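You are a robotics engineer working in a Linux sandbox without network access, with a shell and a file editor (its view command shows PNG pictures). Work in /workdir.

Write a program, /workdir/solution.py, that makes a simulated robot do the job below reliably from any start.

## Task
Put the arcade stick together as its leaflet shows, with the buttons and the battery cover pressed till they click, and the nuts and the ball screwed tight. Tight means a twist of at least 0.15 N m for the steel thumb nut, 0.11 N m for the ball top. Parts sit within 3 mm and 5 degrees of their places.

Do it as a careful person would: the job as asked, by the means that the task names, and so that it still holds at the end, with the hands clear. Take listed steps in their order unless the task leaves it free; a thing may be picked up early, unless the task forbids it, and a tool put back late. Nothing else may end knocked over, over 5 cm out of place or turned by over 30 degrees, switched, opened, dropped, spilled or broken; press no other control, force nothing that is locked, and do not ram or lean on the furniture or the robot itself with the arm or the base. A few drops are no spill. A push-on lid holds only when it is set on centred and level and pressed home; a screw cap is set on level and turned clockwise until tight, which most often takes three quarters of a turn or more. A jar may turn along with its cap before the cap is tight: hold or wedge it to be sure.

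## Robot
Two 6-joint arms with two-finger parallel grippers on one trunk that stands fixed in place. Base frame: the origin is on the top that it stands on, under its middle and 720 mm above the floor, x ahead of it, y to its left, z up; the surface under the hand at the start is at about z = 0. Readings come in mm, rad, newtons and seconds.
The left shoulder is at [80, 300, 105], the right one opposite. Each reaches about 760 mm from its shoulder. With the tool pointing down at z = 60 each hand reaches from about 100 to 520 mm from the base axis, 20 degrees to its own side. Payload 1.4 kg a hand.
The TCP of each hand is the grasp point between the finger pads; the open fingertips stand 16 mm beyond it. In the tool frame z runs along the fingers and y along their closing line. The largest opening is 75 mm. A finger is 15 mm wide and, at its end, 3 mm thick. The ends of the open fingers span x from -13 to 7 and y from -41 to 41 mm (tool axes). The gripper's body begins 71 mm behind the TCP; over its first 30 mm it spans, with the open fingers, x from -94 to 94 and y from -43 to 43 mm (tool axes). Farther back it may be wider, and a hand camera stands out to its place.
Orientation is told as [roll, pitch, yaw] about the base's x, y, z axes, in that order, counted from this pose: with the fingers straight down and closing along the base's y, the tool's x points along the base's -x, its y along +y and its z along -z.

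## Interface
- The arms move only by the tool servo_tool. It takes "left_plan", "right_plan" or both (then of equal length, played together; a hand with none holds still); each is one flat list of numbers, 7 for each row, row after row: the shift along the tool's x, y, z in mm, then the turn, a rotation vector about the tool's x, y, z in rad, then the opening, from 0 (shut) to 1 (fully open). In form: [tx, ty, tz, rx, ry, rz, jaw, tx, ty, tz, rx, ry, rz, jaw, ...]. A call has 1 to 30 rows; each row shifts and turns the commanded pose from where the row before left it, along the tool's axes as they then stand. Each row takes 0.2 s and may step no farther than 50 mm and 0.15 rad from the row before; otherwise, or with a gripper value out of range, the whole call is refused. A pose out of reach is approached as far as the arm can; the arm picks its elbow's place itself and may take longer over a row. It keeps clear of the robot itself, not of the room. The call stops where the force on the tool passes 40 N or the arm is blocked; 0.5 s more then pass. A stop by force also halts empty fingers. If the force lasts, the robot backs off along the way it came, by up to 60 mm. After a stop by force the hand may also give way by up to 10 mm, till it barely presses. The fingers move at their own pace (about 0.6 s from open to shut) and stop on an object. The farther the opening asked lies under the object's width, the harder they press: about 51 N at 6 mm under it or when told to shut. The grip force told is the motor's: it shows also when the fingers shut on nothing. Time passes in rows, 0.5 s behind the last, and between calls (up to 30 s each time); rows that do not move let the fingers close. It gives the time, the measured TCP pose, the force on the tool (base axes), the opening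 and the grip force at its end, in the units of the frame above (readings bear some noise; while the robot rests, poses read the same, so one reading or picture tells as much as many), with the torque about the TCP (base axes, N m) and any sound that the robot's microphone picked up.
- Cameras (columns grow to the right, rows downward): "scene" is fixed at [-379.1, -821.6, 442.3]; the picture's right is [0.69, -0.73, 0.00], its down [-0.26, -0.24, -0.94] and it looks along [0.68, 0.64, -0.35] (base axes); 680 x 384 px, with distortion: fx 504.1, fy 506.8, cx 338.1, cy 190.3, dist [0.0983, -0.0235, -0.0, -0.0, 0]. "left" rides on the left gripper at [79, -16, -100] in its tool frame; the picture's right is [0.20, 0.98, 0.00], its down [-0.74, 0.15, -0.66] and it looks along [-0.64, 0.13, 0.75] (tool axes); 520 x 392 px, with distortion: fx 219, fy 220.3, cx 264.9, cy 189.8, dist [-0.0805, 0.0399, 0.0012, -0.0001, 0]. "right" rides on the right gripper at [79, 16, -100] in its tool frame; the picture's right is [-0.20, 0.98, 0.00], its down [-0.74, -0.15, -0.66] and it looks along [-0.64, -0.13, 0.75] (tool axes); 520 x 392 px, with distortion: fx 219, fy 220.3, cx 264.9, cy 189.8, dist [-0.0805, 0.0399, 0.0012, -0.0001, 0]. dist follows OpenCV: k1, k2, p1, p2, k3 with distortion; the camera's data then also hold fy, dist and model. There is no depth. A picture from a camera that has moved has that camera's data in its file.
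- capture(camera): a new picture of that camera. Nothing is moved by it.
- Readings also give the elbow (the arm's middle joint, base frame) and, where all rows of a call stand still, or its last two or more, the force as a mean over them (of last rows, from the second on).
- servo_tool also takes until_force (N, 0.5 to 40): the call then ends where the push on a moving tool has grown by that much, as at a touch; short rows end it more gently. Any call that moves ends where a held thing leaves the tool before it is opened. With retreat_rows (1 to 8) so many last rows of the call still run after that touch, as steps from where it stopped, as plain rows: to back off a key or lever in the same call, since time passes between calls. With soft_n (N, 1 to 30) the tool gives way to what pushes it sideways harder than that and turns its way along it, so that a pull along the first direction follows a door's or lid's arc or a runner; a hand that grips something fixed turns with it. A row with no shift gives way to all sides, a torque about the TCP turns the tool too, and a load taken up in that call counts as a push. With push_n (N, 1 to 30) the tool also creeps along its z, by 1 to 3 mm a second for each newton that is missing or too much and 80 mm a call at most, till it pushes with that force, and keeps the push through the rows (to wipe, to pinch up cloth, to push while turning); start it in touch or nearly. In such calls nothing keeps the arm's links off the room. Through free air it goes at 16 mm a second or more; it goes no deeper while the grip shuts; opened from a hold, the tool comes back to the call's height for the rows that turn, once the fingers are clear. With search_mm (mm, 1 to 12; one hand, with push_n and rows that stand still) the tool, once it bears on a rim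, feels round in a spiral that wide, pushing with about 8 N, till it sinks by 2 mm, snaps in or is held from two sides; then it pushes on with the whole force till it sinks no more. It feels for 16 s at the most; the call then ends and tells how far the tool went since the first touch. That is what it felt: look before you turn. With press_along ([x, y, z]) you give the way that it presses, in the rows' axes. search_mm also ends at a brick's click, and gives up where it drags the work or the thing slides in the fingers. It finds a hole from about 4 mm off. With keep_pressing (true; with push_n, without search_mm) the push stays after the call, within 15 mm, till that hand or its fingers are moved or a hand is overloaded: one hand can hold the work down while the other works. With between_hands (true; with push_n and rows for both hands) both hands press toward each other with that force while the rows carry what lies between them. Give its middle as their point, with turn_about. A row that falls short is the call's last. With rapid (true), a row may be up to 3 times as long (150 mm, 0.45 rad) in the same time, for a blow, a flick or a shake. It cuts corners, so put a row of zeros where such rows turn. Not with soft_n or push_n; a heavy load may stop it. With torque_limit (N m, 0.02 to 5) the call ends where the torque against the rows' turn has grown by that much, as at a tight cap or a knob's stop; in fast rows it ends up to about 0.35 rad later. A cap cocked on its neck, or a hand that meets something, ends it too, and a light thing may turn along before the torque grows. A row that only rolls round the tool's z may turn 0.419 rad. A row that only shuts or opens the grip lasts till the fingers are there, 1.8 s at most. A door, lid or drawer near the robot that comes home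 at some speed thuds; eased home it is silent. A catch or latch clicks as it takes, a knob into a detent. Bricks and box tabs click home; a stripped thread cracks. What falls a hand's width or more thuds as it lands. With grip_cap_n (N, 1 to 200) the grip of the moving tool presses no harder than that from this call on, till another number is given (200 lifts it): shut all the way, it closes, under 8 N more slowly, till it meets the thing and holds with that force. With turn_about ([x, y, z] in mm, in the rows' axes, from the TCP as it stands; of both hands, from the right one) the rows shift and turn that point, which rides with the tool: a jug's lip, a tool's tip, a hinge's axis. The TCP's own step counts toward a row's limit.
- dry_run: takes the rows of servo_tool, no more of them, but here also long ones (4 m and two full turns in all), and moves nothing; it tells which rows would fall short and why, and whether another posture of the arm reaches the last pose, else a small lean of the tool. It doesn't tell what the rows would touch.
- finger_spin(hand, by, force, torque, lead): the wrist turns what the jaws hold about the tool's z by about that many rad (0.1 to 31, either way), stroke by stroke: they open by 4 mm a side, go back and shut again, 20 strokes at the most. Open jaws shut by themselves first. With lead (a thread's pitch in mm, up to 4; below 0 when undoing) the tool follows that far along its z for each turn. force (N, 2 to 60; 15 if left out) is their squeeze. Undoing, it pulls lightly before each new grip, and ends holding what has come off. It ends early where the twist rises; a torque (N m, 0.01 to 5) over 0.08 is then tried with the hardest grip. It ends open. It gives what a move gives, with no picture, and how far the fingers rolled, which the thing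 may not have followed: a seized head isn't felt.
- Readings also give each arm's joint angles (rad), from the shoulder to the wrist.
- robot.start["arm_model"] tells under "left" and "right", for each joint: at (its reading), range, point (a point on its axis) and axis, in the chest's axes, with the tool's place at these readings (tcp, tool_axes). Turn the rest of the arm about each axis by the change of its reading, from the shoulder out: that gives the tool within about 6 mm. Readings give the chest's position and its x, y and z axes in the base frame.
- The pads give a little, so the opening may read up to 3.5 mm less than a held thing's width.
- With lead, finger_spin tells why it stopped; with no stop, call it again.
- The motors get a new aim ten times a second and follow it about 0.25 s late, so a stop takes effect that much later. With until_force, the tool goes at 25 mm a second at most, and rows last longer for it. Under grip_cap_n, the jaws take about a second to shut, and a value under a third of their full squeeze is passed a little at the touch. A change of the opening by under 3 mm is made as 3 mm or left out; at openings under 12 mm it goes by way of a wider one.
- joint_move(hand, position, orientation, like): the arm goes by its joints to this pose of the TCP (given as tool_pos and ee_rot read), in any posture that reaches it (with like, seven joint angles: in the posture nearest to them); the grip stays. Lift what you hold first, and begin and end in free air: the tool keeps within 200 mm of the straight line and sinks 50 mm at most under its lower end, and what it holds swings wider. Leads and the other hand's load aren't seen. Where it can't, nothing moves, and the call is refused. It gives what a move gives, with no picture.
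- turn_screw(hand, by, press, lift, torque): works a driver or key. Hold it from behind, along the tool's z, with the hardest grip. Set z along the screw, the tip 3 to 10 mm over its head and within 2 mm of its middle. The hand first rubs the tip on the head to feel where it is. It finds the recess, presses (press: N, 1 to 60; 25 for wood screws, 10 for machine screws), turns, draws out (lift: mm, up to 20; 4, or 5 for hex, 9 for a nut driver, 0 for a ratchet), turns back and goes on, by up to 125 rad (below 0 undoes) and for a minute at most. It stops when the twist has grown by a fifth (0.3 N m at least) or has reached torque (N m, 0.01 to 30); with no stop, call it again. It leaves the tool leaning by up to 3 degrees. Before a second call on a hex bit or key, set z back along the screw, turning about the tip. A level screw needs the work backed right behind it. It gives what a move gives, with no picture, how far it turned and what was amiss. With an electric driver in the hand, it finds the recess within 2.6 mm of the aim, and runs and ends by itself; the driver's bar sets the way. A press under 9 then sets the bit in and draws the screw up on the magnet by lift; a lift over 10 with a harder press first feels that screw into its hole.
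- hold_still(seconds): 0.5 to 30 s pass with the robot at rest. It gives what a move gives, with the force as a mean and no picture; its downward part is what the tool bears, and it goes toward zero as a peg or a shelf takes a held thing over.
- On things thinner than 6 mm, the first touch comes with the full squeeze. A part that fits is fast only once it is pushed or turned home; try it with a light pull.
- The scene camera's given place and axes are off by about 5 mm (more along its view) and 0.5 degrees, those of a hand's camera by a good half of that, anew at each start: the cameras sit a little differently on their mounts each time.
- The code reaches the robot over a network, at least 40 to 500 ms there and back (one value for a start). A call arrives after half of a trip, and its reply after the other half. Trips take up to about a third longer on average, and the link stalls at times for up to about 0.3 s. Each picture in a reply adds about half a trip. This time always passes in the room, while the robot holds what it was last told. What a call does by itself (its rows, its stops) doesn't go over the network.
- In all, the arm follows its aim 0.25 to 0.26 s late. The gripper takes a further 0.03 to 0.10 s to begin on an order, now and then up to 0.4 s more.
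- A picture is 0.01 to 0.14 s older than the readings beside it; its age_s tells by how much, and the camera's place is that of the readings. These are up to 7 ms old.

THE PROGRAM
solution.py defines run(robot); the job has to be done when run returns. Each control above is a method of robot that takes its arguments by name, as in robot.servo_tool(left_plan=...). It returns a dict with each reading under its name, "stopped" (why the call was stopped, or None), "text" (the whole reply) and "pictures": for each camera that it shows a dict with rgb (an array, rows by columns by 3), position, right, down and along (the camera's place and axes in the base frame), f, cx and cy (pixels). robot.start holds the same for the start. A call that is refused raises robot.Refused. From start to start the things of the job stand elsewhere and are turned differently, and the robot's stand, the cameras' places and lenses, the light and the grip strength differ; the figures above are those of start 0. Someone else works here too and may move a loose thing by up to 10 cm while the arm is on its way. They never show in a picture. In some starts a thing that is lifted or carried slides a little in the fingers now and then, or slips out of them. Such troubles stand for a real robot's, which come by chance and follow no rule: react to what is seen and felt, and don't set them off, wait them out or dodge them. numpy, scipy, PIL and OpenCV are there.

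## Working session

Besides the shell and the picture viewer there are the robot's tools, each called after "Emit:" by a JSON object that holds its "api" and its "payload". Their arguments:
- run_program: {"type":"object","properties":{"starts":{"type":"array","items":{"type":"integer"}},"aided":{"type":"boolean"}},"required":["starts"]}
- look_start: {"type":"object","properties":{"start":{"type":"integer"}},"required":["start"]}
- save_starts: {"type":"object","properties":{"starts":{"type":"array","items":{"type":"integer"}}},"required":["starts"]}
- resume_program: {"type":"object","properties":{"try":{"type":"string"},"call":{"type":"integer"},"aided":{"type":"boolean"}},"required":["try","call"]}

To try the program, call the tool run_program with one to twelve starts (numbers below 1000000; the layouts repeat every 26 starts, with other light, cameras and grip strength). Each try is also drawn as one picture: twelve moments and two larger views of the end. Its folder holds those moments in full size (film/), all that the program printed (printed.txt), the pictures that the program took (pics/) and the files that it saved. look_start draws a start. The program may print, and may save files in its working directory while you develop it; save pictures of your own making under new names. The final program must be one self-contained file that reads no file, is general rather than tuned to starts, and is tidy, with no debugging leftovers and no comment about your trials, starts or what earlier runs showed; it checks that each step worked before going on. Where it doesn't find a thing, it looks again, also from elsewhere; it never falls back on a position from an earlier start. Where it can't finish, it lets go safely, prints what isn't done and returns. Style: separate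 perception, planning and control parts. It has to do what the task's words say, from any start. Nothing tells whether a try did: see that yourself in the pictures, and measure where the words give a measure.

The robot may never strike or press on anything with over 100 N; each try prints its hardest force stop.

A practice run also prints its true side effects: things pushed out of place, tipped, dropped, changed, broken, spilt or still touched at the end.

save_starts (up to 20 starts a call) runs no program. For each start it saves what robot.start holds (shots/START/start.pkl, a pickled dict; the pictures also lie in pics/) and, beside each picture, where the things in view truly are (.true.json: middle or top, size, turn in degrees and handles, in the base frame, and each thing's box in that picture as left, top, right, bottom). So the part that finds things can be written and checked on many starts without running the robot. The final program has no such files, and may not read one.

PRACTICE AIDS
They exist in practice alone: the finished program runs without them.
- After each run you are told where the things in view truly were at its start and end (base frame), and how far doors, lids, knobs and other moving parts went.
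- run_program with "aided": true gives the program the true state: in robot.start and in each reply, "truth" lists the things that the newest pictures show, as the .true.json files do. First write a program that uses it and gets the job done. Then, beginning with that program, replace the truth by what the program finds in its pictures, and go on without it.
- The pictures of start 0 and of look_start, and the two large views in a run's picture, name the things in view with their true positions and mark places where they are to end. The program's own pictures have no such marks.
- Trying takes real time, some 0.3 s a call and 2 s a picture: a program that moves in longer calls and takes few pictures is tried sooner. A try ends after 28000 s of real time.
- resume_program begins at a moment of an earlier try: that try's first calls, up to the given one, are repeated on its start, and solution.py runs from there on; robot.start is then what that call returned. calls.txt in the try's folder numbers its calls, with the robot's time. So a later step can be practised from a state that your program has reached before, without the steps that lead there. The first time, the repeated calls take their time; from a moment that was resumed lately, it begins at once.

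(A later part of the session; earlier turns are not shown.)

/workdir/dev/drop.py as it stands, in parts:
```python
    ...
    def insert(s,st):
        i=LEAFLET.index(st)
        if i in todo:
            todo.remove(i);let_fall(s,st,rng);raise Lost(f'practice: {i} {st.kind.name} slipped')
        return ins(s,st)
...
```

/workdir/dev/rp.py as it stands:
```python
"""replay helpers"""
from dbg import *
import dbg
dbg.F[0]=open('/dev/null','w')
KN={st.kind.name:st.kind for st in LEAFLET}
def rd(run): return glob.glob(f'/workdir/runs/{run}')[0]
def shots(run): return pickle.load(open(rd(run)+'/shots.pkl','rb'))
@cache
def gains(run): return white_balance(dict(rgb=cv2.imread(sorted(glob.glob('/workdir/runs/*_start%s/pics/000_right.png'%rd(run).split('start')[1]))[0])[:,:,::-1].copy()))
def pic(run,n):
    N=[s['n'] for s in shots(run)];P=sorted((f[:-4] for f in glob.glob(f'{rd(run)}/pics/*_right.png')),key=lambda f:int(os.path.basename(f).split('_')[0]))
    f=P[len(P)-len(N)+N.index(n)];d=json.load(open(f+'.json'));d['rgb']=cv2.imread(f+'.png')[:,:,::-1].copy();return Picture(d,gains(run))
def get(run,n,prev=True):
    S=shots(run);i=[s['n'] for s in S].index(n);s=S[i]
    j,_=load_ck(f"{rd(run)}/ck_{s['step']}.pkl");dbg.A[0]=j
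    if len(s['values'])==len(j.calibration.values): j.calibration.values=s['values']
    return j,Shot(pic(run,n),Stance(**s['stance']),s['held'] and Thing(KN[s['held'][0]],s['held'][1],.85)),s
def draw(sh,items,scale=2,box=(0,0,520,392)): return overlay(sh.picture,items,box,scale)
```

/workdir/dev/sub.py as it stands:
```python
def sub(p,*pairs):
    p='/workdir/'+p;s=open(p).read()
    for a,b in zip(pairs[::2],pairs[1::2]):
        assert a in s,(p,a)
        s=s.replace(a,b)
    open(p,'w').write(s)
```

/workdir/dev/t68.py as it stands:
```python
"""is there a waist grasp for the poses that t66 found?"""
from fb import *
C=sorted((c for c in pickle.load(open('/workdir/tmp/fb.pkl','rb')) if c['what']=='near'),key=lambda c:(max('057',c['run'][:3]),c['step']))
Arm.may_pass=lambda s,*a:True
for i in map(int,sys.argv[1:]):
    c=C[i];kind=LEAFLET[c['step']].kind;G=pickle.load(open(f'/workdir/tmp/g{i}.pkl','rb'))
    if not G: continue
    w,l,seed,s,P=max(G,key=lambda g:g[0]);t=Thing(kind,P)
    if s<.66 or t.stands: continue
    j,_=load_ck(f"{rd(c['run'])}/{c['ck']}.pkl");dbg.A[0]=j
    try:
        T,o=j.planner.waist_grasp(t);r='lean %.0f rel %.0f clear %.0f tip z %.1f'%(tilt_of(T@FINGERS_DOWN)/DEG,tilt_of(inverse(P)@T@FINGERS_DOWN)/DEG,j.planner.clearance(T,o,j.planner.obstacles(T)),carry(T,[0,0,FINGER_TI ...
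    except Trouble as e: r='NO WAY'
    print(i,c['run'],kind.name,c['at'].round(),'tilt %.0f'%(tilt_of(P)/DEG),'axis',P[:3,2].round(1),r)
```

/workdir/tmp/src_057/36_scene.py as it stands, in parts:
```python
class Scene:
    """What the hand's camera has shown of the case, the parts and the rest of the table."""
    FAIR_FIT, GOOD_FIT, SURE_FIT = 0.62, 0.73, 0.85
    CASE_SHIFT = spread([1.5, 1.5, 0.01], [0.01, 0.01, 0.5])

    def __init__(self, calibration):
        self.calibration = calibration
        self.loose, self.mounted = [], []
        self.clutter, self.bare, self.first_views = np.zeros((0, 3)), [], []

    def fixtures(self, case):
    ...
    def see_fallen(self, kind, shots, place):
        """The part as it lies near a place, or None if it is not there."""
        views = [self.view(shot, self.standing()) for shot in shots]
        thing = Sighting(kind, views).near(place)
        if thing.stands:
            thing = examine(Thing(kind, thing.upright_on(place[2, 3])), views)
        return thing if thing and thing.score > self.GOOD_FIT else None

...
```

```bash
cd /workdir; cat src/55_hand.py src/60_job.py
```

```text
class Hand:
    """Takes the tool through poses of the world, and feels what it meets."""
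    SQUEEZE = 40.0
    TIGHT = 0.32    # N m; about twice what the task asks, since the joints' friction shows in the reading

    def __init__(self, arm, planner):
        self.arm, self.planner, self.held = arm, planner, None

    def shoot(self):
        return Shot(self.arm.capture(), self.arm.stance, self.held)

    def go(self, poses, **options):
        """Tells whether the move was ended by the torque limit."""
        joints = [self.arm.calibration.joints(pose) for pose in poses]
        if min(map(joint_room, joints)) < 0:
            raise Trouble("a place is out of reach")
        return self._check(self.arm.move(joints, **options))

    def _check(self, stopped):
        if self.held and ("left the tool" in (stopped or "") or self.arm.width < 0.5 * self.held.kind.grip_widths[0]):
            name, self.held = self.held.kind.name, None
            raise Lost(f"the {name} slipped out of the fingers")
        if stopped and "torque" not in stopped:
            raise Trouble(f"the arm was stopped ({stopped})")
        return bool(stopped)

    def travel(self, goal, **options):
        self.go(self.planner.route(self.arm.tool, goal), **options)

    def withdraw(self):
        with suppress(Trouble):
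            self.go(self.planner.way_out(self.arm.tool))

    def glide(self, goal, pace=12.0, **options):
        """Goes along a straight line."""
        start = self.arm.tool
        step = step_of(inverse(start) @ goal)
        parts = int(max(np.linalg.norm(step[:3]) / 12, np.linalg.norm(step[3:]) / 0.12)) + 1
        self.go([start @ nudge(step * (i + 1) / parts) for i in range(parts)], pace=pace, **options)

    def rise(self, by, **options):
        self.go([self.planner.raised(self.arm.tool, self.arm.tool[2, 3] + by * share) for share in (0.3, 0.6, 1.0)],
                pace=12.0, **options)

    def miss(self, goal):
        """How far the fingertips are beside and above where they should be."""
        x, y, z = carry(self.arm.tool, [0, 0, FINGER_TIP]) - carry(goal, [0, 0, FINGER_TIP])
        return np.hypot(x, y), z

    def settle(self, goal, beside, above, tries=4, **options):
        """Goes to a pose, and again till the fingertips are that near to it."""
        self.glide(goal, 8.0, **options)
        for _ in range(tries):
            if (np.abs(self.miss(goal)) < (beside, above)).all():
                break
            self.glide(goal, 3.0)

    def shut(self, kind, grasp, squeeze=SQUEEZE):
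        """Tells whether the fingers met something as wide as that part."""
        self.arm.grip(0, grip_cap_n=squeeze)
        return -3.5 - 25 * kind.skew(grasp) < self.arm.width - kind.width(grasp) < 1.5 + 8 * kind.skew(grasp)

    def take_hold(self, thing):
        self.arm.grip(0, grip_cap_n=self.SQUEEZE)
        self.held = Thing(thing.kind, inverse(self.arm.tool) @ thing.pose)

    def let_go(self, margin=10.0):
        """Takes the load off the part and opens."""
        self.held = None
        self.arm.relax()
        self.arm.grip(self.arm.width + margin)

    def feel_in(self, inside):
        """Lowers the held part to just under a pose; tells whether it got there."""
        self.glide(shift(z=-4.5) @ inside, 4.0, touching=True)
        if 0 <= self.miss(inside)[1] < 2.5:
            self.press(6)
        return self.miss(inside)[1] < 0

    def comes_off(self):
        """Pulls lightly at the held part; tells whether it rose, or else has caught on a thread."""
        goal = shift(z=8) @ self.arm.tool
        self.glide(goal, 4.0, touching=True)
        if self.miss(goal)[1] > -6 or self.arm.force[2] > -2.5:
            return True
        self.arm.relax()
        return False

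    def press(self, force):
        self._check(self.arm.move([self.arm.joints], push=force))

    def rolled(self, middle):
        return step_of(inverse(middle) @ self.arm.tool)[5]

    def roll(self, middle, angle, **options):
        """Turns about the axis of a pose, till the tool stands so far clockwise of it."""
        now = self.rolled(middle)
        return self.go([middle @ turn(2, a) for a in np.linspace(now, angle, int(abs(angle - now) / 0.13) + 2)[1:]],
                       **options)

    def turn_till_tight(self, kind, middle, half, most):
        """Screws a part down stroke by stroke, and then in small steps; gives the turns after which it was tight."""
        drag, turned, stiff = [0.05], 0.0, False
        if abs(self.rolled(middle)) > half:
            self.travel(shift(z=kind.rise + 12) @ middle @ turn(2, -half))
            self.settle(shift(z=kind.rise + 8) @ middle @ turn(2, -half), 1.5, 2.5)
        while turned < 2 * np.pi * most:
            self.roll(shift(z=1) @ middle, -half)
            self.settle(middle @ turn(2, -half), 1.5, 1.2, 2)
            if not self.shut(kind, middle, 200.0 if stiff else 25.0):
                raise Trouble(f"the {kind.name} is not on its thread")
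            if stiff:
                for angle in np.arange(4, 46, 3.5) * DEG:
                    self.go([middle @ turn(2, angle - half)], touching=True)
                    if self.arm.twist - np.median(drag) > self.TIGHT:
                        self.let_go(8.0)
                        return turned / (2 * np.pi)
                stiff = False
            else:
                stiff = self.roll(shift(z=-1) @ middle, half, touching=True, torque_limit=0.12)
                drag += [] if stiff else [self.arm.twist]
            turned += self.rolled(middle) + half
            self.let_go(8.0)
        return np.inf


# ========================================================================= the job

# Where a part is tried, in turn, round the place at which its hole is seen.
PECKS = [shift(radius * np.cos(angle), radius * np.sin(angle))
         for radius, angles in ((0.0, (0, 0)), (1.2, (0, 180, 60, 240, 120, 300)), (2.4, (30, 210, 90, 270, 150, 330)))
         for angle in np.array(angles) * DEG]


class Assembly:
    """Works through the leaflet, and checks each step before the next."""

    def __init__(self, robot):
        start = robot.start
        self.calibration = Calibration(inverse(read_tool(start)) @ read_camera(start["pictures"]["right"]))
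        self.scene = Scene(self.calibration)
        self.arm = Arm(robot, self.calibration)
        self.planner = Planner(self.scene, self.arm)
        self.hand = Hand(self.arm, self.planner)
        self.todo = list(LEAFLET)

    def work(self):
        self.survey()
        while self.todo:
            self.mount(self.todo[0])
            self.todo.pop(0)

    # ------------------------------------------------------------------ looking

    def look_from(self, poses, opening=None):
        """A picture from the end of a way, or from as far as the arm gets along it."""
        with suppress(Trouble):
            self.hand.go(poses, opening=opening)
        return self.hand.shoot()

    def look_round(self):
        """Pictures from the poses of the sweep, the nearest first."""
        poses = self.planner.sweep()
        while poses:
            pose = poses.pop(np.argmin([apart(pose, self.arm.tool) for pose in poses]))
            yield self.look_from(self.planner.route(self.arm.tool, pose), 0)

    def take_stock(self, shots, least=Scene.SURE_FIT):
        """Only where the pictures show the whole table may the best of the lesser fits do."""
        kinds = [step.kind for step in self.todo]
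        self.scene.take_stock(shots, kinds[1:] if self.hand.held else kinds, least)

    def survey(self):
        """Finds the case, calibrates the hand on it, and finds the parts and the clutter round them."""
        self.hand.go([self.planner.raised(self.arm.tool, 180), self.planner.raised(hand_pose((280, -350, 0), 0), 180)])
        shots = [self.look_from([pose], 0) for pose in self.planner.sweep()]
        for shot in [shot for shot in shots if self.scene.see_case(shot) is None]:
            self.scene.see_case(shot)
        if not self.calibration.knows_case:
            raise Trouble("the case is not in sight")
        for pose, opening in self.planner.case_views():
            shots.append(self.look_from([pose], opening))
            self.scene.see_fingers(shots[-1])
            self.scene.see_case(shots[-1])
        self.take_stock(shots, Scene.FAIR_FIT)
        self.scene.map_clutter(shots)

    def locate(self, kind):
        """A loose part of this kind; if none is known, the table is searched till one shows."""
        shots, search = [], self.look_round()
        while not self.scene.known(kind):
            if len(shots) == len(SWEEP):
                raise Lost(f"no {kind.name} stands on the table")
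            shots.append(next(search))
            self.scene.see_case(shots[-1])
            self.take_stock(shots, Scene.GOOD_FIT if len(shots) == len(SWEEP) else Scene.SURE_FIT)
        return self.scene.known(kind)[0]

    def look_closely(self, kind, place):
        """A part that lies any way up near a place, or None."""
        shots = [self.look_from(self.planner.route(self.arm.tool, pose), 0) for pose in self.planner.views_of(place)]
        return self.scene.see_fallen(kind, shots, place) if len(shots) > 1 else None

    def track_down(self, kind):
        """Searches the table and the case's top for a part that has fallen."""
        lost_at, shots = self.arm.tool, list(self.look_round())
        for shot in shots:
            self.scene.see_case(shot)
        for place in self.scene.traces(kind, shots, lost_at)[:6]:
            if thing := self.look_closely(kind, place):
                return thing
        raise Trouble(f"the {kind.name} is not in sight")

    def look_again(self, was):
        """A part that has been let go. Both ends of a nut look the same, so it is taken to have turned least."""
        thing = self.look_closely(was.kind, was.upright_on()) or self.track_down(was.kind)
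        return thing.turned_over() if was.kind is NUT and thing.pose[:3, 2] @ was.pose[:3, 2] < 0 else thing

    def stays(self, thing):
        """Looks at a part again, and tells whether it is still where it was."""
        was = thing.pose
        self.take_stock([self.hand.shoot()])
        return thing in self.scene.loose and apart(thing.pose, was) < 6

    def sight_slot(self, step, must_see=False):
        """A step's place on the case's top, and the held part, as they are seen from here."""
        shot, was = self.hand.shoot(), self.calibration.case()
        case = self.scene.see_case(shot)
        if case is None and must_see and all(self.scene.see_case(shot) is None for shot in self.look_round()):
            raise Trouble("the case is not in sight")
        if apart(self.calibration.case() @ shift(*step.place), was @ shift(*step.place)) > 6:
            raise Trouble("the case has moved")
        self.hand.held = self.scene.see_held(shot)
        case = self.calibration.case() if case is None else case
        slot = case @ shift(*step.place)
        joystick = next((thing for thing in self.scene.mounted if thing.kind is JOYSTICK), None)
        if joystick and step.place == WELL:
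            slot = case @ shift(*self.scene.see_mounted(shot, case, joystick, 1.0).pose[:2, 3])
        return upright(*slot[:3, 3], yaw_of(slot))

    # ------------------------------------------------------------------ the steps

    def mount(self, step):
        """Does one step of the leaflet."""
        for _ in range(3):
            seat = self.set_in(step)
            if self.finish(step, seat):
                self.hand.rise(step.kind.rise + 12)
                self.scene.mounted.append(Thing(step.kind, upright(*step.place, step.seat)))
                return
            self.take_off(step, seat)
        raise Trouble(f"the {step.kind.name} does not get tight")

    def set_in(self, step):
        """Fetches a part and inserts it; after a mishap it tries again, with a fresh grip every other time."""
        lost = False
        for attempt in range(6):
            try:
                if lost:
                    self.stand_up(self.track_down(step.kind))
                if self.hand.held and (attempt % 2 == 0 or step.kind.awkward(inverse(self.hand.held.pose))):
                    self.set_down()
                if not self.hand.held:
                    self.pick(step)
                return self.insert(step)
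            except Trouble as trouble:
                print(f"Trying again: {trouble}.")
                lost = isinstance(trouble, Lost)
                self.hand.withdraw()
        raise Trouble(f"the {step.kind.name} could not be set in")

    def pick(self, step):
        kind, hand = step.kind, self.hand
        for _ in range(8):
            thing = self.locate(kind)
            try:
                grasp = self.planner.grasp(thing, step)
            except Trouble:
                self.slide_out(thing)
                continue
            hand.travel(self.planner.raised(thing.pose @ grasp, TRAVEL_HEIGHT), opening=kind.opening(grasp))
            if not self.stays(thing):
                continue
            grasp = self.planner.grasp(thing, step)
            hand.travel(shift(z=kind.rise + 10) @ thing.pose @ grasp, opening=kind.opening(grasp))
            if self.stays(thing) and self.take(thing, grasp):
                if not kind.awkward(grasp) and self.planner.placing_cost(step, hand.held.pose) < np.inf:
                    return
                self.set_down()
        raise Trouble(f"the {kind.name} could not be picked up")

    def slide_out(self, thing):
        """Slides a part that the fingers cannot get round to where they can."""
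        start, way = self.planner.drag(thing)
        self.hand.travel(shift(z=15) @ start, opening=0)
        if self.stays(thing):
            self.hand.go([shift(*share * way, -6) @ start for share in np.linspace(0, 1, 8)], pace=5.0, touching=True)
            thing.pose = shift(*0.85 * way) @ thing.pose
            self.hand.rise(30)

    def take(self, thing, grasp):
        """Comes down on a part from just above it, grips and lifts it; tells whether that worked."""
        kind, hand = thing.kind, self.hand
        hand.settle(shift(z=kind.rise + 3) @ thing.pose @ grasp, 1.8, 2.5)
        for higher in (0.0, 1.3):
            goal = shift(z=higher) @ thing.pose @ grasp
            hand.settle(goal, 1.5, 0.9, 3)
            if hand.miss(goal)[1] < 3 and hand.shut(kind, grasp):
                hand.held = self.scene.see_grasped(hand.shoot(), thing)
                self.scene.loose.remove(thing)
                self.scene.bare.append(thing.pose[:2, 3])
                hand.rise(15)
                return True
            empty = self.arm.width < 4
            self.arm.grip(kind.opening(grasp))
            if empty:
                self.scene.dismiss(thing)
                break
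        hand.rise(kind.rise + 10)
        return False

    def put_away(self):
        """Lets the held part go on a bare patch of the table; gives it as it lay when the fingers opened."""
        hand, held = self.hand, self.hand.held
        spot = self.planner.parking(held)
        hand.travel(shift(z=22) @ spot)
        hand.glide(shift(z=-5) @ spot, 4.0, touching=True)
        thing = Thing(held.kind, self.arm.tool @ held.pose)
        hand.let_go(14.0)
        hand.rise(held.kind.rise + 12)
        hand.withdraw()
        return thing

    def set_down(self):
        thing = self.put_away()
        self.scene.loose.insert(0, Thing(thing.kind, thing.upright_on()))

    def stand_up(self, thing):
        """Turns a part that has fallen over in steps till it stands."""
        hand, kind = self.hand, thing.kind
        for _ in range(6):
            if thing.stands:
                self.scene.loose.insert(0, thing)
                return
            tool, opening = self.planner.waist_grasp(thing)
            hand.travel(shift(z=45) @ tool, opening=opening)
            hand.settle(shift(z=30) @ tool, 1.8, 2.5)
            hand.settle(tool, 1.5, 1.5, 3)
            hand.take_hold(thing)
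            hand.rise(15)
            thing = self.look_again(self.put_away())
        raise Trouble(f"the {kind.name} could not be stood up")

    def insert(self, step):
        """Sets the held part in and presses it home; gives the pose of its seat in the world."""
        hand = self.hand
        yaw = self.planner.placing(step, hand.held.pose)
        slot = self.calibration.case() @ shift(*step.place)

        def tool(height):
            return slot @ upright(0, 0, height, yaw) @ inverse(hand.held.pose)
        hand.travel(self.planner.raised(tool(step.entry + 20), max(TRAVEL_HEIGHT, tool(step.entry + 20)[2, 3])))
        slot = self.sight_slot(step, must_see=True)
        hand.travel(tool(step.entry + 10))
        for peck in PECKS:
            slot = self.sight_slot(step) @ peck
            hand.settle(tool(step.entry + 4), 0.8, 2.0)
            clicks = self.arm.clicks
            if hand.feel_in(tool(step.inside)) or step.turns and not hand.comes_off():
                break
            hand.glide(tool(step.entry + 10))
        else:
            raise Trouble(f"the {step.kind.name} does not go in")
        slot = shift(*(self.arm.tool @ hand.held.pose)[:2, 3] - slot[:2, 3]) @ slot
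        if step.turns:
            return slot @ shift(z=step.seat)
        hand.glide(tool(step.seat), 6.0, touching=True)
        for force in (10, 16, 22, 28, 33) if step.clicks else (5, 10):
            hand.press(force)
            if self.arm.clicks > clicks if step.clicks else hand.miss(tool(step.seat))[1] < 2:
                return slot @ shift(z=step.seat)
        raise Trouble(f"the {step.kind.name} does not go home")

    def finish(self, step, seat):
        """Lets go of a part that has been set in, and screws it tight if it has a thread; tells whether it holds."""
        if not step.turns:
            self.hand.let_go()
            return True
        self.hand.press(4)
        self.hand.let_go(8.0)
        turns = self.hand.turn_till_tight(step.kind, *self.planner.stroke(step.kind, seat), step.turns + 4)
        if turns < 0.6 * step.turns:
            raise Trouble(f"the {step.kind.name} jams on its thread")
        return turns < np.inf

    def take_off(self, step, seat):
        """Takes a part that spins freely back to the table. A nut does so when it is upside down."""
        self.hand.take_hold(Thing(step.kind, seat))
        if not self.hand.comes_off():
            self.hand.let_go()
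            raise Trouble(f"the {step.kind.name} neither gets tight nor comes off")
        self.hand.rise(step.entry - step.seat)
        thing = self.put_away()
        self.stand_up(self.look_again(thing.turned_over() if step.kind is NUT else thing))

    def retire(self):
        """Sets down what the hand still holds, and takes the hand clear of the work."""
        with suppress(Trouble):
            if self.hand.held:
                self.set_down()
        with suppress(Trouble):
            if not self.hand.held and self.arm.width > self.arm.opening + 2:
                self.hand.let_go()
            self.hand.travel(self.planner.raised(hand_pose((280, -380, 0), 0), 170))


def run(robot):
    assembly = Assembly(robot)
    try:
        assembly.work()
        print("The arcade stick is put together.")
    except (Trouble, robot.Refused) as trouble:
        print(f"Stopped: {trouble}. Not done: {', '.join(step.kind.name for step in assembly.todo)}.")
    assembly.retire()
```

```bash
cd /workdir; export OMP_NUM_THREADS=1; cat dev/fb.py | head -60; cat dev/drop2.py; grep -n "FALLEN_FIT" -r src dev/*.py
```

```text
"""benchmark of fallen parts"""
from rp import *
def index():
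    out=[]
    for f in sorted(glob.glob(f'/workdir/runs/{sys.argv[1]}*/debug.txt')):
        run=f.split('/')[-2]
        if not os.path.exists(f.replace('debug.txt','first_views.pkl')): continue
        ck=None;truth=[];recent=[];sweep=None;dirty=False
        for l in open(f):
            if l.startswith('==='): step=int(l.split()[1]);name=LEAFLET[step].kind.name
            if m:=re.match(r'CHECKPOINT (\S+)',l): ck=m[1];recent=[]
            if m:=re.match(r'  shot #(\d+)',l): recent.append(int(m[1]))
            if 'TRUTH' in l:
                T=eval(l[l.index('['):]);truth=T if 'scene' in l else truth+[t for t in T if not any(t[0]==u[0] and np.abs(np.subtract(t[1],u[1])).max()<3 for u in truth)]
                dirty=False
            if 'FALL waist' in l or 'grasp at' in l: dirty=True
            if 'FALL traces' in l and not dirty: out.append(dict(what='sweep',run=run,ck=ck,step=step,shots=recent[-10:],truth=truth))
            if (m:=re.match(r'  FALL near \[(.*?)\] views (\d)',l)) and not dirty:
                out.append(dict(what='near',run=run,ck=ck,step=step,shots=recent[-int(m[2]):],truth=truth,place=np.array(m[1].split(),float),line=l.strip()))
    return out
def load(c):
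    j,_=load_ck(f"{rd(c['run'])}/{c['ck']}.pkl");dbg.A[0]=j;S={s['n']:s for s in shots(c['run'])}
    v=S[c['shots'][-1]]['values']
    j.calibration.values=v
    return j,[Shot(pic(c['run'],n),Stance(**S[n]['stance'])) for n in c['shots']]
def truth_pose(c,j):
    """centre in my world, tilt"""
    kind=LEAFLET[c['step']].kind;case=[t for t in c['truth'] if 'case' in t[0]]
    if not case: return None
    M=j.calibration.case()@inverse(upright(*case[0][1][:2],46,case[0][3]*DEG))
    w=kind.name.split();key='nut' if 'nut' in w else 'cover' if 'cover' in w else 'pack' if 'pack' in w else w[0]
    C=[(carry(M,t[1]),t[4]) for t in c['truth'] if key in t[0]]
    known=[carry(t.pose,[0,0,kind.height/2]) for t in j.scene.loose if t.kind is kind]+[carry(j.calibration.case()@t.pose,[0,0,kind.height/2]) for t in j.scene.mounted if t.kind is kind]
    C=[x for x in C if all(np.linalg.norm(x[0]-k)>9 for k in known)]
    return C[0] if len(C)==1 else None
if __name__=='__main__':
    I=index();out=[];seen=set();cache_={}
    for c in I:
        try:
            k=(c['run'],c['ck'])
            if k not in cache_: cache_.clear();cache_[k]=load_ck(f"{rd(c['run'])}/{c['ck']}.pkl")[0]
            j=cache_[k];S={s['n']:s for s in shots(c['run'])};j.calibration.values=S[c['shots'][-1]]['values']
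            t=truth_pose(c,j)
        except Exception as e: print('skip',c['run'],c['ck'],repr(e)[:80]);continue
        if t is None: continue
        c['at'],c['tilt']=t
        key=(c['what'],c['run'],c['step'],tuple((c['at']/6).round()),c['tilt'],tuple((c['place']/15).round()) if c['what']=='near' else 0)
        if key in seen or (c['run']=='053_start312' and c['ck']!='ck_r1'): continue
        seen.add(key);out.append(c)
    old=[c for c in pickle.load(open('/workdir/tmp/fb.pkl','rb')) if not c['run'].startswith(sys.argv[1])];pickle.dump(old+out,open('/workdir/tmp/fb.pkl','wb'))
    near=[c for c in out if c['what']=='near'];d=np.array([np.linalg.norm(c['place'][:2]-c['at'][:2]) for c in near])
    print(len(out),'sweeps',len(out)-len(near),'near<30',(d<30).sum(),'30-70',((d>=30)&(d<70)).sum(),'far',(d>=70).sum())
"""practice only: a few steps of the leaflet, with a fall in some of them; one search per fall"""
from drop import *
import drop,dbg
class Quit(Exception): pass
def go(robot,plans):
    st=int(os.getcwd().split('start')[-1]);steps,falls=plans(st)
    mount=Assembly.mount;track=Assembly.track_down
    def m(s,step):
        if LEAFLET.index(step) not in steps: return
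        try: mount(s,step)
        except (Quit,Trouble) as t:
            log('  GAVEUP',t);print('GAVEUP',step.kind.name,t)
            if step.kind is JOYSTICK: steps.clear()
            if s.hand.held: s.set_down()
    def t(s,k):
        try: return track(s,k)
        except Trouble as e: raise Quit(str(e))
    Assembly.mount=m;Assembly.track_down=t
    ts=Assembly.take_stock
    def take_stock(s,shots,least=Scene.SURE_FIT):
        done=[x.kind for x in s.scene.mounted];kinds=[x.kind for x in LEAFLET]
        for k in done+([s.hand.held.kind] if s.hand.held else []): kinds.remove(k)
        s.scene.take_stock(shots,kinds,least)
    Assembly.take_stock=take_stock
    drop.go(robot,only=falls)
src/36_scene.py:5:    FAIR_FIT, FALLEN_FIT, GOOD_FIT, SURE_FIT = 0.62, 0.70, 0.73, 0.85
src/36_scene.py:200:        return thing if thing and thing.score > self.FALLEN_FIT else None
dev/t66.py:14:Scene.FALLEN_FIT=-1;Scene.FAIR_FIT=-1
```

```bash
cd /workdir; cat src/34_finder.py; cat dev/dbg.py
```

```text
CELL = 3.0
CELLS = np.stack(np.meshgrid(np.arange(0, 700, CELL), np.arange(-680, 260, CELL), indexing="ij"), -1)
TABLE_SIDES = (-600, 170)   # the y of the table's edge, and of the end of the arm's share of it
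# Where a fallen part may rest, and how far above that; on the case it may sink into a hole or lie on other parts.
FLOORS = {0.0: (0,), CASE_TOP: range(-16, 9, 4)}


@dataclass(eq=False)
class Thing:
    """A part and its pose: in the world, in the case's frame if mounted, in the tool's if held."""
    kind: Kind
    pose: np.ndarray
    score: float = 1.0

    @property
    def stands(self):
        return tilt_of(self.pose) < 15 * DEG

    def upright_on(self, floor=0.0):
        """The pose in which it would stand on a floor, straight under its middle."""
        return upright(*carry(self.pose, self.kind.middle)[:2], floor, yaw_of(self.pose))

    def turned_over(self):
        return Thing(self.kind, self.pose @ shift(z=self.kind.height) @ turn(0, np.pi))

    def solids(self, frame=np.eye(4)):
        return [(piece, frame @ self.pose) for piece in self.kind.solids]

    def covers(self, other):
        """Whether the middle of another thing lies within this one, or nearly."""
        x, y, _ = carry(inverse(self.pose), other.pose[:3, 3])
        return (np.abs([x, y]) < np.abs(self.kind.face.points[:, :2]).max(0) + 8).all()


class View:
    """A picture with the camera's place in the world and the solids known to be in its way."""

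    def __init__(self, picture, camera, solids):
        self.picture, self.camera, self.back = picture, camera, inverse(camera)
        self.blockers = [(piece, self.back @ pose, 1.2) for piece, pose in solids]
        self._plane = None, None, None

    def behind(self, solids):
        """The same view with more solids in its way."""
        view = View(self.picture, self.camera, solids)
        view.blockers += self.blockers
        return view

    def sight(self, points):
        """The pixels of world points, and how well each is seen (0 if not at all)."""
        seen = carry(self.back, points)
        pixels, distance = self.picture.pixels(seen), np.linalg.norm(seen, axis=1)
        clear = self.picture.shows(pixels, 2) & (seen[:, 2] > 0.45 * distance) & (distance < 520)
        clear[clear] = ~self.picture.hidden(seen[clear], self.blockers)
        return pixels, clear * (200 / np.maximum(distance, 150)) ** 3

    def from_above(self, paint, height):
        """Where a paint shows on a level plane, cell by cell, and how well each cell is seen."""
        if height != self._plane[0]:
            pixels, weight = self.sight(np.c_[CELLS.reshape(-1, 2), np.full(CELLS.size // 2, height)])
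            self._plane = height, np.float32(pixels).reshape(CELLS.shape), np.float32(weight).reshape(CELLS.shape[:2])
        _, pixels, weight = self._plane
        return self.picture.sample(self.picture.painted(paint), pixels) / np.float32(255), weight

    def fit(self, pieces, pose, covariance, reach, keep=None):
        """Fits an outline; both poses are in the world."""
        blockers = [blocker for blocker in self.blockers if blocker[0] not in pieces]
        fit = self.picture.fit(pieces, self.back @ pose, covariance, blockers, reach, keep)
        fit.pose = self.camera @ fit.pose
        return fit

    def fit_standing(self, kind, pose, covariance, reach):
        return self.fit(kind.pieces, pose, covariance, reach, lambda rim: rim[:, 2] > kind.shade)


def within_reach(spot, clutter):
    """Whether a spot is on the arm's share of the table, and neither under its foot nor amid clutter."""
    return (TABLE_SIDES[0] < spot[1] < TABLE_SIDES[1] and np.linalg.norm(spot - ARM_FOOT[:2]) < 600
            and (np.abs(spot - ARM_FOOT[:2]) > FOOT_PLATE).any()
            and np.linalg.norm(clutter - spot, axis=1).min(initial=np.inf) >= 8)


def face_stencils(face, yaw):
    """The cells inside a face and those in a band round it."""
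    steps = np.arange(-np.ceil(face.radius / CELL) - 4, np.ceil(face.radius / CELL) + 5) * CELL
    cells = np.stack(np.meshgrid(steps, steps, indexing="ij"), -1) @ turn(2, yaw)[:2, :2]
    sides = ConvexHull(face.points[:, :2]).equations
    outside = (cells @ sides[:, :2].T + sides[:, 2]).max(-1)
    return (outside < -1).astype(np.float32), ((outside > 4) & (outside < 11)).astype(np.float32)


def paint_share(views, paint, height):
    """The share of the views that show a paint in each cell, and whether the cell is seen."""
    layers = [view.from_above(paint, height) for view in views]
    total = sum(weight for _, weight in layers)
    seen = np.minimum(total / 0.1, 1)
    return seen * sum(shown * weight for shown, weight in layers) / (total + 1e-6), seen


def likely_places(kind, views):
    """Places where the kind's paint fills its face, with table and not that paint round it; best first."""
    share, seen = paint_share(views, kind.paint, kind.face.centre[2])
    wood, _ = paint_share(views, "wood", kind.face.centre[2])

    def means(stencil, *layers):
        total = cv2.filter2D(seen, -1, stencil) + 0.1 * stencil.sum()
        return [cv2.filter2D(layer, -1, stencil) / total for layer in layers]

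    def likeness(inside, band):
        (filled,), (spilled, table) = means(inside, share), means(band, share, wood)
        return filled * (1 - spilled) * (0.6 + 0.4 * table)
    yaws = np.arange(0, kind.period, 12 * DEG) if kind.period else np.zeros(1)
    scores = np.array([likeness(*face_stencils(kind.face, yaw)) for yaw in yaws])
    best = scores.max(0)
    peaks = np.argwhere((best == cv2.dilate(best, np.ones((9, 9)))) & (best > 0.2))
    return sorted((Thing(kind, upright(*CELLS[i, j], 0, yaws[scores[:, i, j].argmax()]), best[i, j]) for i, j in peaks),
                  key=lambda thing: -thing.score)


def new_patches(kind, views, earlier, floor):
    """Patches of the kind's paint on a level floor that show neither in all earlier views nor in the like ones."""
    share, *before = (paint_share(some, kind.paint, floor + 10)[0] for some in (views, earlier, earlier[:len(views)]))
    share = np.maximum(share - cv2.dilate(np.maximum(*before), np.ones((3, 3))), 0)
    glow = cv2.GaussianBlur(share, (0, 0), 9 / CELL) - cv2.GaussianBlur(share, (0, 0), 36 / CELL)
    peaks = np.argwhere((glow == cv2.dilate(glow, np.ones((15, 15)))) & (glow > 0.04))
    return [Thing(kind, shift(*CELLS[i, j], floor), glow[i, j]) for i, j in peaks]


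def upright_spread(kind, mm, degrees, height=0.5):
    """Covariance of a part that stands upright, its place known so well."""
    return spread([mm, mm, height], [0.1, 0.1, degrees if kind.period else 0.01])


def examine(thing, views, least=0.01, share=0.0):
    """Fits a thing that stands on the table to its best views and scores it.

    Gives None if no view shows it at least that well, and such a share of it."""
    kind, pose = thing.kind, thing.pose
    probes = np.vstack([kind.face.points[::max(1, len(kind.face.points) // 8)], [0, 0, kind.height]])
    sights = [view.sight(carry(pose, probes))[1] for view in views]
    shown = np.mean(np.array(sights) > 0, 1)
    merits = np.mean(sights, 1) * shown ** 2 * (shown >= share)
    best = [i for i in np.argsort(-merits)[:4] if merits[i] > max(0.15 * merits.max(), least)]
    if not best:
        return None
    for mm, degrees, reach in ((4.0, 6.0, 7.0), (1.0, 1.5, 2.0)):
        fits = [views[i].fit_standing(kind, pose, upright_spread(kind, mm, degrees), reach) for i in best]
        weights = [merits[i] * fit.support ** 4 + 1e-9 for i, fit in zip(best, fits)]
        step = np.average([step_of(inverse(pose) @ fit.pose) for fit in fits], 0, weights)
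        pose = pose @ upright(*step[:2], 0, step[5])
    return Thing(kind, pose, np.average([fit.support for fit in fits], weights=[fit.seen + 1e-9 for fit in fits]))


def ring_pattern(view):
    """The case's rough pose from its coloured rings, with the rings' middles in its frame and in the world."""
    layers = {colour: view.from_above(colour, CASE_TOP + 2) for colour in RINGS}
    glows = {colour: np.sqrt(cv2.GaussianBlur(shown * (weight > 0), (0, 0), 12 / CELL))
             for colour, (shown, weight) in layers.items()}
    best = 0.0, np.eye(4)
    for yaw in np.arange(0, 360, 4) * DEG:
        score = sum(np.roll(glows[colour], -np.round(turn(2, yaw)[:2, :2] @ at / CELL).astype(int), (0, 1))
                    for colour, at in RINGS.items())
        if score.max() > best[0]:
            best = score.max(), upright(*CELLS.reshape(-1, 2)[score.argmax()], CASE_TOP, yaw)
    known, found = [], []
    for colour, (shown, weight) in layers.items():
        distance = np.linalg.norm(CELLS - carry(best[1], [*RINGS[colour], 0])[:2], axis=-1)
        ring = shown * (distance < 32)
        if (weight[distance < 22] > 0).all() and ring.sum() * CELL ** 2 > 300:
            known.append([*RINGS[colour], 0])
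            found.append([*np.average(CELLS.reshape(-1, 2), 0, ring.ravel()), CASE_TOP + 2])
    return best[1], np.array(known, float), np.array(found)
"""debug wrapper: logs, checkpoints, resume"""
import lib,time,io,traceback
from lib import *
F=[None];N=[0];SH=[];TRUTH=[None];A=[None]
def log(*a):
    if F[0] is None: F[0]=open('debug.txt','a')
    print(*a,file=F[0],flush=True)
lib.log=log
class Rob:
    def __init__(s,r): s.r=r;s.start=r.start;s.Refused=r.Refused
    def __getattr__(s,n):
        f=getattr(s.r,n)
        def g(**k):
            x=f(**k);N[0]+=1
            if n=='capture': TRUTH[0]=x.get('truth')
            return x
        return g
import re
def notes(r): return [l for l in r['text'].split('\n') if l and not re.match(r'(left_|right_|chest|clock|truth|right joints allow|left joints allow)',l)]
D=[0]
def wrap_(cls,name,after=None,before=None):
    f=getattr(cls,name)
    def g(s,*a,**k):
        if before: before(s,*a,**k)
        r=f(s,*a,**k)
        if after: after(s,r,*a,**k)
        return r
    setattr(cls,name,g)
def fmt(P): return f"{P[:3,3].round(1)} yaw {yaw_of(P)/DEG:.1f} tilt {tilt_of(P)/DEG:.1f}"
def fmth(P): return f"{P[:3,3].round(2)} axis {(P[:3,2]/DEG).round(1)[:2]}"
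def a_send(s,r,aims,opening=None,**k):
    T=s.tool;x=''
    j=A[0]
    if j and j.hand.held and j.todo and j.calibration.knows_case:
        d=inverse(j.calibration.case()@shift(*j.todo[0].place))@T@j.hand.held.pose
        if np.hypot(*d[:2,3])<15: x=f' part {d[:3,3].round(1)}'
    log(f"    #{N[0]} t{s.reply['clock']:.0f} n{len(aims)} tcp {T[:3,3].round(1)} y{yaw_of(T@FINGERS_DOWN)/DEG:.0f} F {s.force} Mz {s.twist} w {s.width} g {s.reply['right_grasp_force']}{x}",k or '',notes(s.reply) or '')
wrap_(Arm,'send',a_send)
def a_shoot(s,r):
    SH.append(dict(n=N[0],stance=r.stance.__dict__,held=r.held and (r.held.kind.name,r.held.pose),values=s.arm.calibration.values.copy(),truth=TRUTH[0],step=len(LEAFLET)-len(A[0].todo)))
    log(f'  shot #{N[0]}')
wrap_(Hand,'shoot',a_shoot)
wrap_(Hand,'settle',lambda s,r,goal,*a,**k:log('  settled %.1f %.1f'%s.miss(goal)))
wrap_(Hand,'comes_off',lambda s,r:log('  comes_off',r))
wrap_(Hand,'feel_in',lambda s,r,*a,**k:log('  feel_in',r))
wrap_(Scene,'see_case',lambda s,r,sh:log('  case',None if r is None else (step_of(inverse(s.calibration.case())@r)/[1,1,1,DEG,DEG,DEG]).round(2),'places',(len(s.calibration.values)-24)//3))
wrap_(Scene,'see_grasped',lambda s,r,sh,t:log('  grasped',fmth(r.pose),'%.2f'%r.score))
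wrap_(Scene,'see_held',lambda s,r,sh:log('  held','same' if r is sh.held else 'SLID '+fmth(r.pose)+' %.2f'%r.score))
wrap_(Scene,'see_mounted',lambda s,r,*a:log('  mounted',r.kind.name,fmt(r.pose),'%.2f'%r.score))
OLD={}
def b_stock(s,*a): OLD.clear();OLD.update({t:t.pose for t in s.loose})
def a_stock(s,r,*a):
    k=A[0].todo[0].kind
    log('  stock',len(s.loose),'/',len(A[0].todo),*[f'NEW {t.kind.name} {t.pose[:2,3].round()} {t.score:.2f};' for t in s.loose if t not in OLD],*[f'LOST {t.kind.name};' for t in OLD if t not in s.loose],*[f'{t.kind.name} d {(t.pose-OLD[t])[:2,3].round(1)};' for t in s.loose if t in OLD and (t.kind is k or apart(t.pose,OLD[t])>3)])
wrap_(Scene,'take_stock',a_stock,b_stock)
def a_grasp(s,r,t,st):
    T=t.pose@r;log('  grasp at',t.pose[:2,3].round(),'roll %.0f lean %.0f clear %.0f strain %.1f'%(wrap(yaw_of(T@FINGERS_DOWN)-bearing(T))/DEG,np.arcsin(r[2,0])/DEG*-1,s.clearance(T,t.kind.width(r)+12,s.obstacles(t.pose,t)),s.strain(T)),'r %.0f foot %.0f skew %.0f'%(reach(T),s.foot_room(T),t.kind.skew(r)/DEG),'off',carry(r,[0,0,FINGER_TIP])[:2].round(),'AWKWARD'*bool(t.kind.awkward(r)))
wrap_(Planner,'grasp',a_grasp)
wrap_(Planner,'drag',lambda s,r,t:log('  DRAG',t.pose[:2,3].round(),r[1],'roll %.0f tilt %.0f'%(wrap(yaw_of(r[0]@FINGERS_DOWN)-bearing(r[0]))/DEG,tilt_of(r[0]@FINGERS_DOWN)/DEG)))
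wrap_(Planner,'stroke',lambda s,r,*a:log('  stroke %.0f'%(2*r[1]/DEG)))
wrap_(Arm,'may_pass',lambda s,r,w,o=None:log('  may_pass',r,'#%d'%N[0],'r %.0f'%reach(tool_at(w[-1])),o))
wrap_(Hand,'turn_till_tight',lambda s,r,*a:log('  turns %.1f'%r))
wrap_(Assembly,'set_down',lambda s,r:log('  SETDOWN',fmt(s.scene.loose[0].pose)))
wrap_(Scene,'traces',lambda s,r,*a:log('  FALL traces',[p[:3,3].round().astype(int).tolist() for p in r[:8]],len(r)))
def fmtf(t): return t and f"{carry(t.pose,[0,0,t.kind.height/2]).round(1)} tilt {tilt_of(t.pose)/DEG:.0f} s {t.score:.2f}"
def a_fallen(s,r,k,sh,p): log('  FALL near',p[:3,3].round(),'views',len(sh),'->',fmtf(r),'#%d'%N[0]);log('  FALL seen',fmtf(r))
wrap_(Scene,'see_fallen',a_fallen)
wrap_(Planner,'waist_grasp',lambda s,r,t:log('  FALL waist lean %.0f rel %.0f roll %.0f open %.0f'%(tilt_of(r[0]@FINGERS_DOWN)/DEG,tilt_of(inverse(t.pose)@r[0]@FINGERS_DOWN)/DEG,wrap(yaw_of(r[0]@FINGERS_DOWN)-bearing(r[0]))/DEG,r[1])))
def a_put(s,r): log('  FALL put',fmtf(r));tell_truth(s)
wrap_(Assembly,'put_away',a_put)
RC=[0]
def b_rec(s,k): RC[0]+=1;checkpoint(s,f'r{RC[0]}')
wrap_(Assembly,'track_down',None,b_rec)
wrap_(Assembly,'stand_up',lambda s,r,t:log('  FALL RECOVERED',t.kind.name))
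wrap_(Assembly,'look_again',lambda s,r,t:log('  FALL again',fmtf(r)))
wrap_(Assembly,'take_off',None,lambda s,*a:log('  FALL TAKE OFF'))
STATIC={}
def _reg():
    for i,st in enumerate(LEAFLET): STATIC[f's{i}']=st;STATIC[f'k{i}']=st.kind
_reg();BYID={id(v):k for k,v in STATIC.items()}
class Pk(pickle.Pickler):
    def persistent_id(s,o): return 'robot' if isinstance(o,Rob) else 'fv' if s.slim and type(o) is list and o and isinstance(o[0],View) else BYID.get(id(o))
def load_ck(path,robot=None):
    class Up(pickle.Unpickler):
        def persistent_load(s,p): return robot if p=='robot' else load_ck(os.path.dirname(path)+'/first_views.pkl') if p=='fv' else STATIC[p]
    Picture.gains=Arm.gains=np.ones(3,np.float32)
    return Up(open(path,'rb')).load()
def checkpoint(j,name):
    r=j.arm.reply;j.arm.reply={k:v for k,v in r.items() if k!='pictures'}
    if not os.path.exists('first_views.pkl'):
        import copy;V=[copy.copy(v) for v in j.scene.first_views]
        for v in V: v._plane=None,None,None
        p=Pk(open('first_views.pkl','wb'));p.slim=False;p.dump(V);del p
    p=Pk(open(f'ck_{name}.pkl','wb'));p.slim=True;p.dump((j,N[0]));del p;log(f'CHECKPOINT ck_{name} call {N[0]}')
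def truth_line(j):
    T=TRUTH[0] or [];c=[t for t in T if 'case' in t['name']]
    if c:
        C=upright(*c[0]['centre'][:2],46,c[0]['yaw']*DEG)
        return [(t['name'],carry(inverse(C),t['centre'])[:2].round(1),t['foot_top_z'][0]-46,t['tilt']) for t in T if t['foot_top_z'][0]>5]
def b_mount(s,st):
    i=LEAFLET.index(st);log(f"=== {i} {st.kind.name} t {s.arm.reply['clock']}");checkpoint(s,i);save()
wrap_(Assembly,'mount',None,b_mount)
wrap_(Assembly,'finish',None,lambda s,st,*a:st.turns and checkpoint(s,f'{LEAFLET.index(st)}s'))
_init=Trouble.__init__
def tell_truth(j):
    for cam in ('scene','right'):
        T=j.arm.robot.r.capture(camera=cam).get('truth') or [];N[0]+=1
        log('  TRUTH',cam,[(t['name'],t['centre'],t['foot_top_z'],t['yaw'],t['tilt']) for t in T if j.todo[0].kind.name.split()[0] in t['name']+' thumb'*('nut' in t['name']) or 'case' in t['name']])
        if cam=='right': SH.append(dict(n=N[0],stance=j.arm.stance.__dict__,held=None,values=j.calibration.values.copy(),truth=T,step=len(LEAFLET)-len(j.todo)))
def t_init(s,*a):
    _init(s,*a);log('  TROUBLE',*a)
    if A[0] and A[0].todo and re.search('slipped|stands|thread|tight|go in|go home|case',a[0]): tell_truth(A[0])
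_mount=Assembly.mount
GO_ON=[False];LAST=[15]
def mount_on(s,st):
    if LEAFLET.index(st)>LAST[0]: return
    try: _mount(s,st)
    except Trouble as t:
        log('  GAVEUP',t);print('GAVEUP',t)
        if st.kind is JOYSTICK or not GO_ON[0]: raise
        if s.hand.held: s.set_down()
Assembly.mount=mount_on
Trouble.__init__=t_init
def save(): pickle.dump(SH,open('shots.pkl','wb'))
def go(robot,ck=None,prep=None):
    rob=Rob(robot);init=Assembly.__init__
    def ini(s,r):
        A[0]=s
        if ck:
            j,N[0]=load_ck(ck,rob);s.__dict__=j.__dict__;s.survey=lambda:None
            if prep: prep(s)
        else: init(s,r)
    Assembly.__init__=ini
    if ck:
        gs=lambda s:{k:v for k,v in s.__dict__.items() if k!='survey'};Assembly.__getstate__=gs
    try: lib.run(rob)
    except BaseException: log(traceback.format_exc());raise
    finally: save();print('clock',A[0].arm.reply['clock'],'calls',N[0])
```

```bash
cd /workdir; export OMP_NUM_THREADS=1; python - <<'E'
import sys; sys.path.insert(0,'dev')
from sub import sub
sub('src/36_scene.py','FAIR_FIT, FALLEN_FIT, GOOD_FIT, SURE_FIT = 0.62, 0.70, 0.73, 0.85','FAIR_FIT, GOOD_FIT, SURE_FIT = 0.62, 0.73, 0.85','self.FALLEN_FIT','self.GOOD_FIT')
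sub('dev/t66.py','Scene.FALLEN_FIT=-1;','Scene.GOOD_FIT=-1;')
E
cd dev; cat drop.py; ls ../tmp/g*.pkl | wc -l; time python t68.py 69 203 214 221 134 93 36 12 194 55 94 108 31 58
```

```text
"""practice only: lets parts fall in mid-carry, to try the recovery"""
from dbg import *
import dbg
def let_fall(j,step,rng):
    hand,arm=j.hand,j.arm
    yaw=j.planner.placing(step,hand.held.pose);goal=j.calibration.case()@upright(*step.place,step.entry+20,yaw)@inverse(hand.held.pose)
    W=[j.calibration.joints(p) for p in j.planner.route(arm.tool,j.planner.raised(goal,max(TRAVEL_HEIGHT,goal[2,3])))]
    aims=[arm.aim]
    for w in W: aims+=arm._between(aims[-1],w+arm.bias,40.)
    aims=aims[1:31];k=int(rng.integers(min(4 if rng.random()<.4 else 2*len(aims)//3,len(aims)-1),len(aims)));aims=aims[:k+2]
    P=np.array(arm._plan(aims)).reshape(-1,7);P[k:,6]=min(1,(arm.width+8)/75)
    arm._take(arm.robot.servo_tool(right_plan=P.ravel().tolist()));arm.aim=aims[-1];arm.opening=P[-1,6]*75
    if arm.reply['stopped']: arm.aim,arm.bias=arm.joints.copy(),np.zeros(6)
    hand.held=None;log('  DROPPED row',k,'of',len(aims),fmt(arm.tool));arm.grip(0);arm.rest()
def go(robot,p=0.6,last=15,only=None):
    rng=np.random.default_rng(int(abs(robot.start['right_tool_pos'][0])*1000));todo={i for i in range(16) if rng.random()<p} if only is None else set(only)
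    ins=Assembly.insert;dbg.LAST[0]=last
    def insert(s,st):
        i=LEAFLET.index(st)
        if i in todo:
            todo.remove(i);let_fall(s,st,rng);raise Lost(f'practice: {i} {st.kind.name} slipped')
        return ins(s,st)
    Assembly.insert=insert
    dbg.go(robot)
186
69 041_start5 green button [ 505. -435.   17.] tilt 94 axis [ 0.1 -1.  -0.1] lean 40 rel 93 clear 4 tip z 11.6Traceback (most recent call last):
  File "/workdir/dev/t68.py", line 6, in <module>
    c=C[i];kind=LEAFLET[c['step']].kind;G=pickle.load(open(f'/workdir/tmp/g{i}.pkl','rb'))
                                                      ~~~~^^^^^^^^^^^^^^^^^^^^^^^^^^^^^^^
FileNotFoundError: [Errno 2] No such file or directory: '/workdir/tmp/g203.pkl'

real	0m1.023s
user	0m0.900s
sys	0m0.104s
```

```bash
cd /workdir/dev; export OMP_NUM_THREADS=1; time python t66.py - 203 214 221 134 93 36 12 194 55 94 108 31; python t68.py 203 214 221 134 93 36 12 194 55 94 108 31
```

```text
203 purple button [ 396. -260.   16.] 80 off 14 z0 | err 1 tilt 81 s 0.94 t 10 ok
214 joystick unit [ 358. -168.   64.] 121 off 8 z46 | err 1 tilt 120 s 0.82 t 41 ok
221 joystick unit [ 299. -189.   66.] 117 off 10 z46 | err 1 tilt 117 s 0.78 t 41 ok
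134 thumb nut [ 249. -274.   11.] 90 off 5 z0 | err 0 tilt 90 s 0.77 t 9 ok
93 purple button [ 212. -249.   50.] 48 off 4 z46 | err 2 tilt 48 s 0.88 t 6 ok
36 white button [ 312. -287.   54.] 40 off 3 z46 | err 2 tilt 38 s 0.94 t 7 ok
12 battery pack [ 387. -180.   61.] 90 off 16 z46 | err 1 tilt 89 s 0.90 t 18 ok
194 white button [ 449. -391.   14.] 80 off 5 z0 | err 2 tilt 80 s 0.95 t 5 ok
55 white button [ 355. -322.   46.] 0 off 3 z46 | err 2 tilt 0 s 0.97 t 7 ok
94 purple button [ 290. -238.   53.] 29 off 3 z46 | err 0 tilt 26 s 0.74 t 6 ok
108 joystick unit [ 276. -119.   75.] 78 off 34 z46 | err 2 tilt 80 s 0.83 t 44 ok
31 battery cover [ 298. -344.   53.] 0 off 20 z46 | err 0 tilt 0 s 0.96 t 22 ok
0.62 right 12 wrong 0; 0.66 right 12 wrong 0; 0.7 right 12 wrong 0; 0.73 right 12 wrong 0; of 12 t 18.0
203 058_start144 purple button [ 396. -260.   16.] tilt 81 axis [-0.3  0.9  0.1] lean 10 rel 83 clear 8 tip z 7.7
214 058_start143 joystick unit [ 358. -168.   64.] tilt 120 axis [-0.2 -0.8 -0.5] lean 40 rel 80 clear 88 tip z 52.6
221 058_start146 joystick unit [ 299. -189.   66.] tilt 117 axis [-0.5 -0.8 -0.5] lean 40 rel 77 clear 63 tip z 53.7
134 041_start10 thumb nut [ 249. -274.   11.] tilt 90 axis [1.  0.2 0. ] lean 40 rel 130 clear 0 tip z 6.6
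93 045_start123 purple button [ 212. -249.   50.] tilt 48 axis [0.7 0.1 0.7] lean 10 rel 38 clear 14 tip z 49.6
36 045_start108 white button [ 312. -287.   54.] tilt 38 axis [-0.5 -0.3  0.8] lean 40 rel 2 clear 23 tip z 52.6
12 045_start128 battery pack [ 387. -180.   61.] tilt 89 axis [-0.9  0.3  0. ] lean 40 rel 49 clear 52 tip z 56.2
194 058_start144 white button [ 449. -391.   14.] tilt 80 axis [-1.  -0.3  0.2] lean 30 rel 50 clear 13 tip z 8.4
94 045_start128 purple button [ 290. -238.   53.] tilt 26 axis [-0.4  0.   0.9] lean 30 rel 4 clear 37 tip z 51.7
108 041_start2 joystick unit [ 276. -119.   75.] tilt 80 axis [-0.7 -0.7  0.2] lean 40 rel 40 clear inf tip z 71.9
real	1m58.936s
user	3m33.950s
sys	0m0.378s
```

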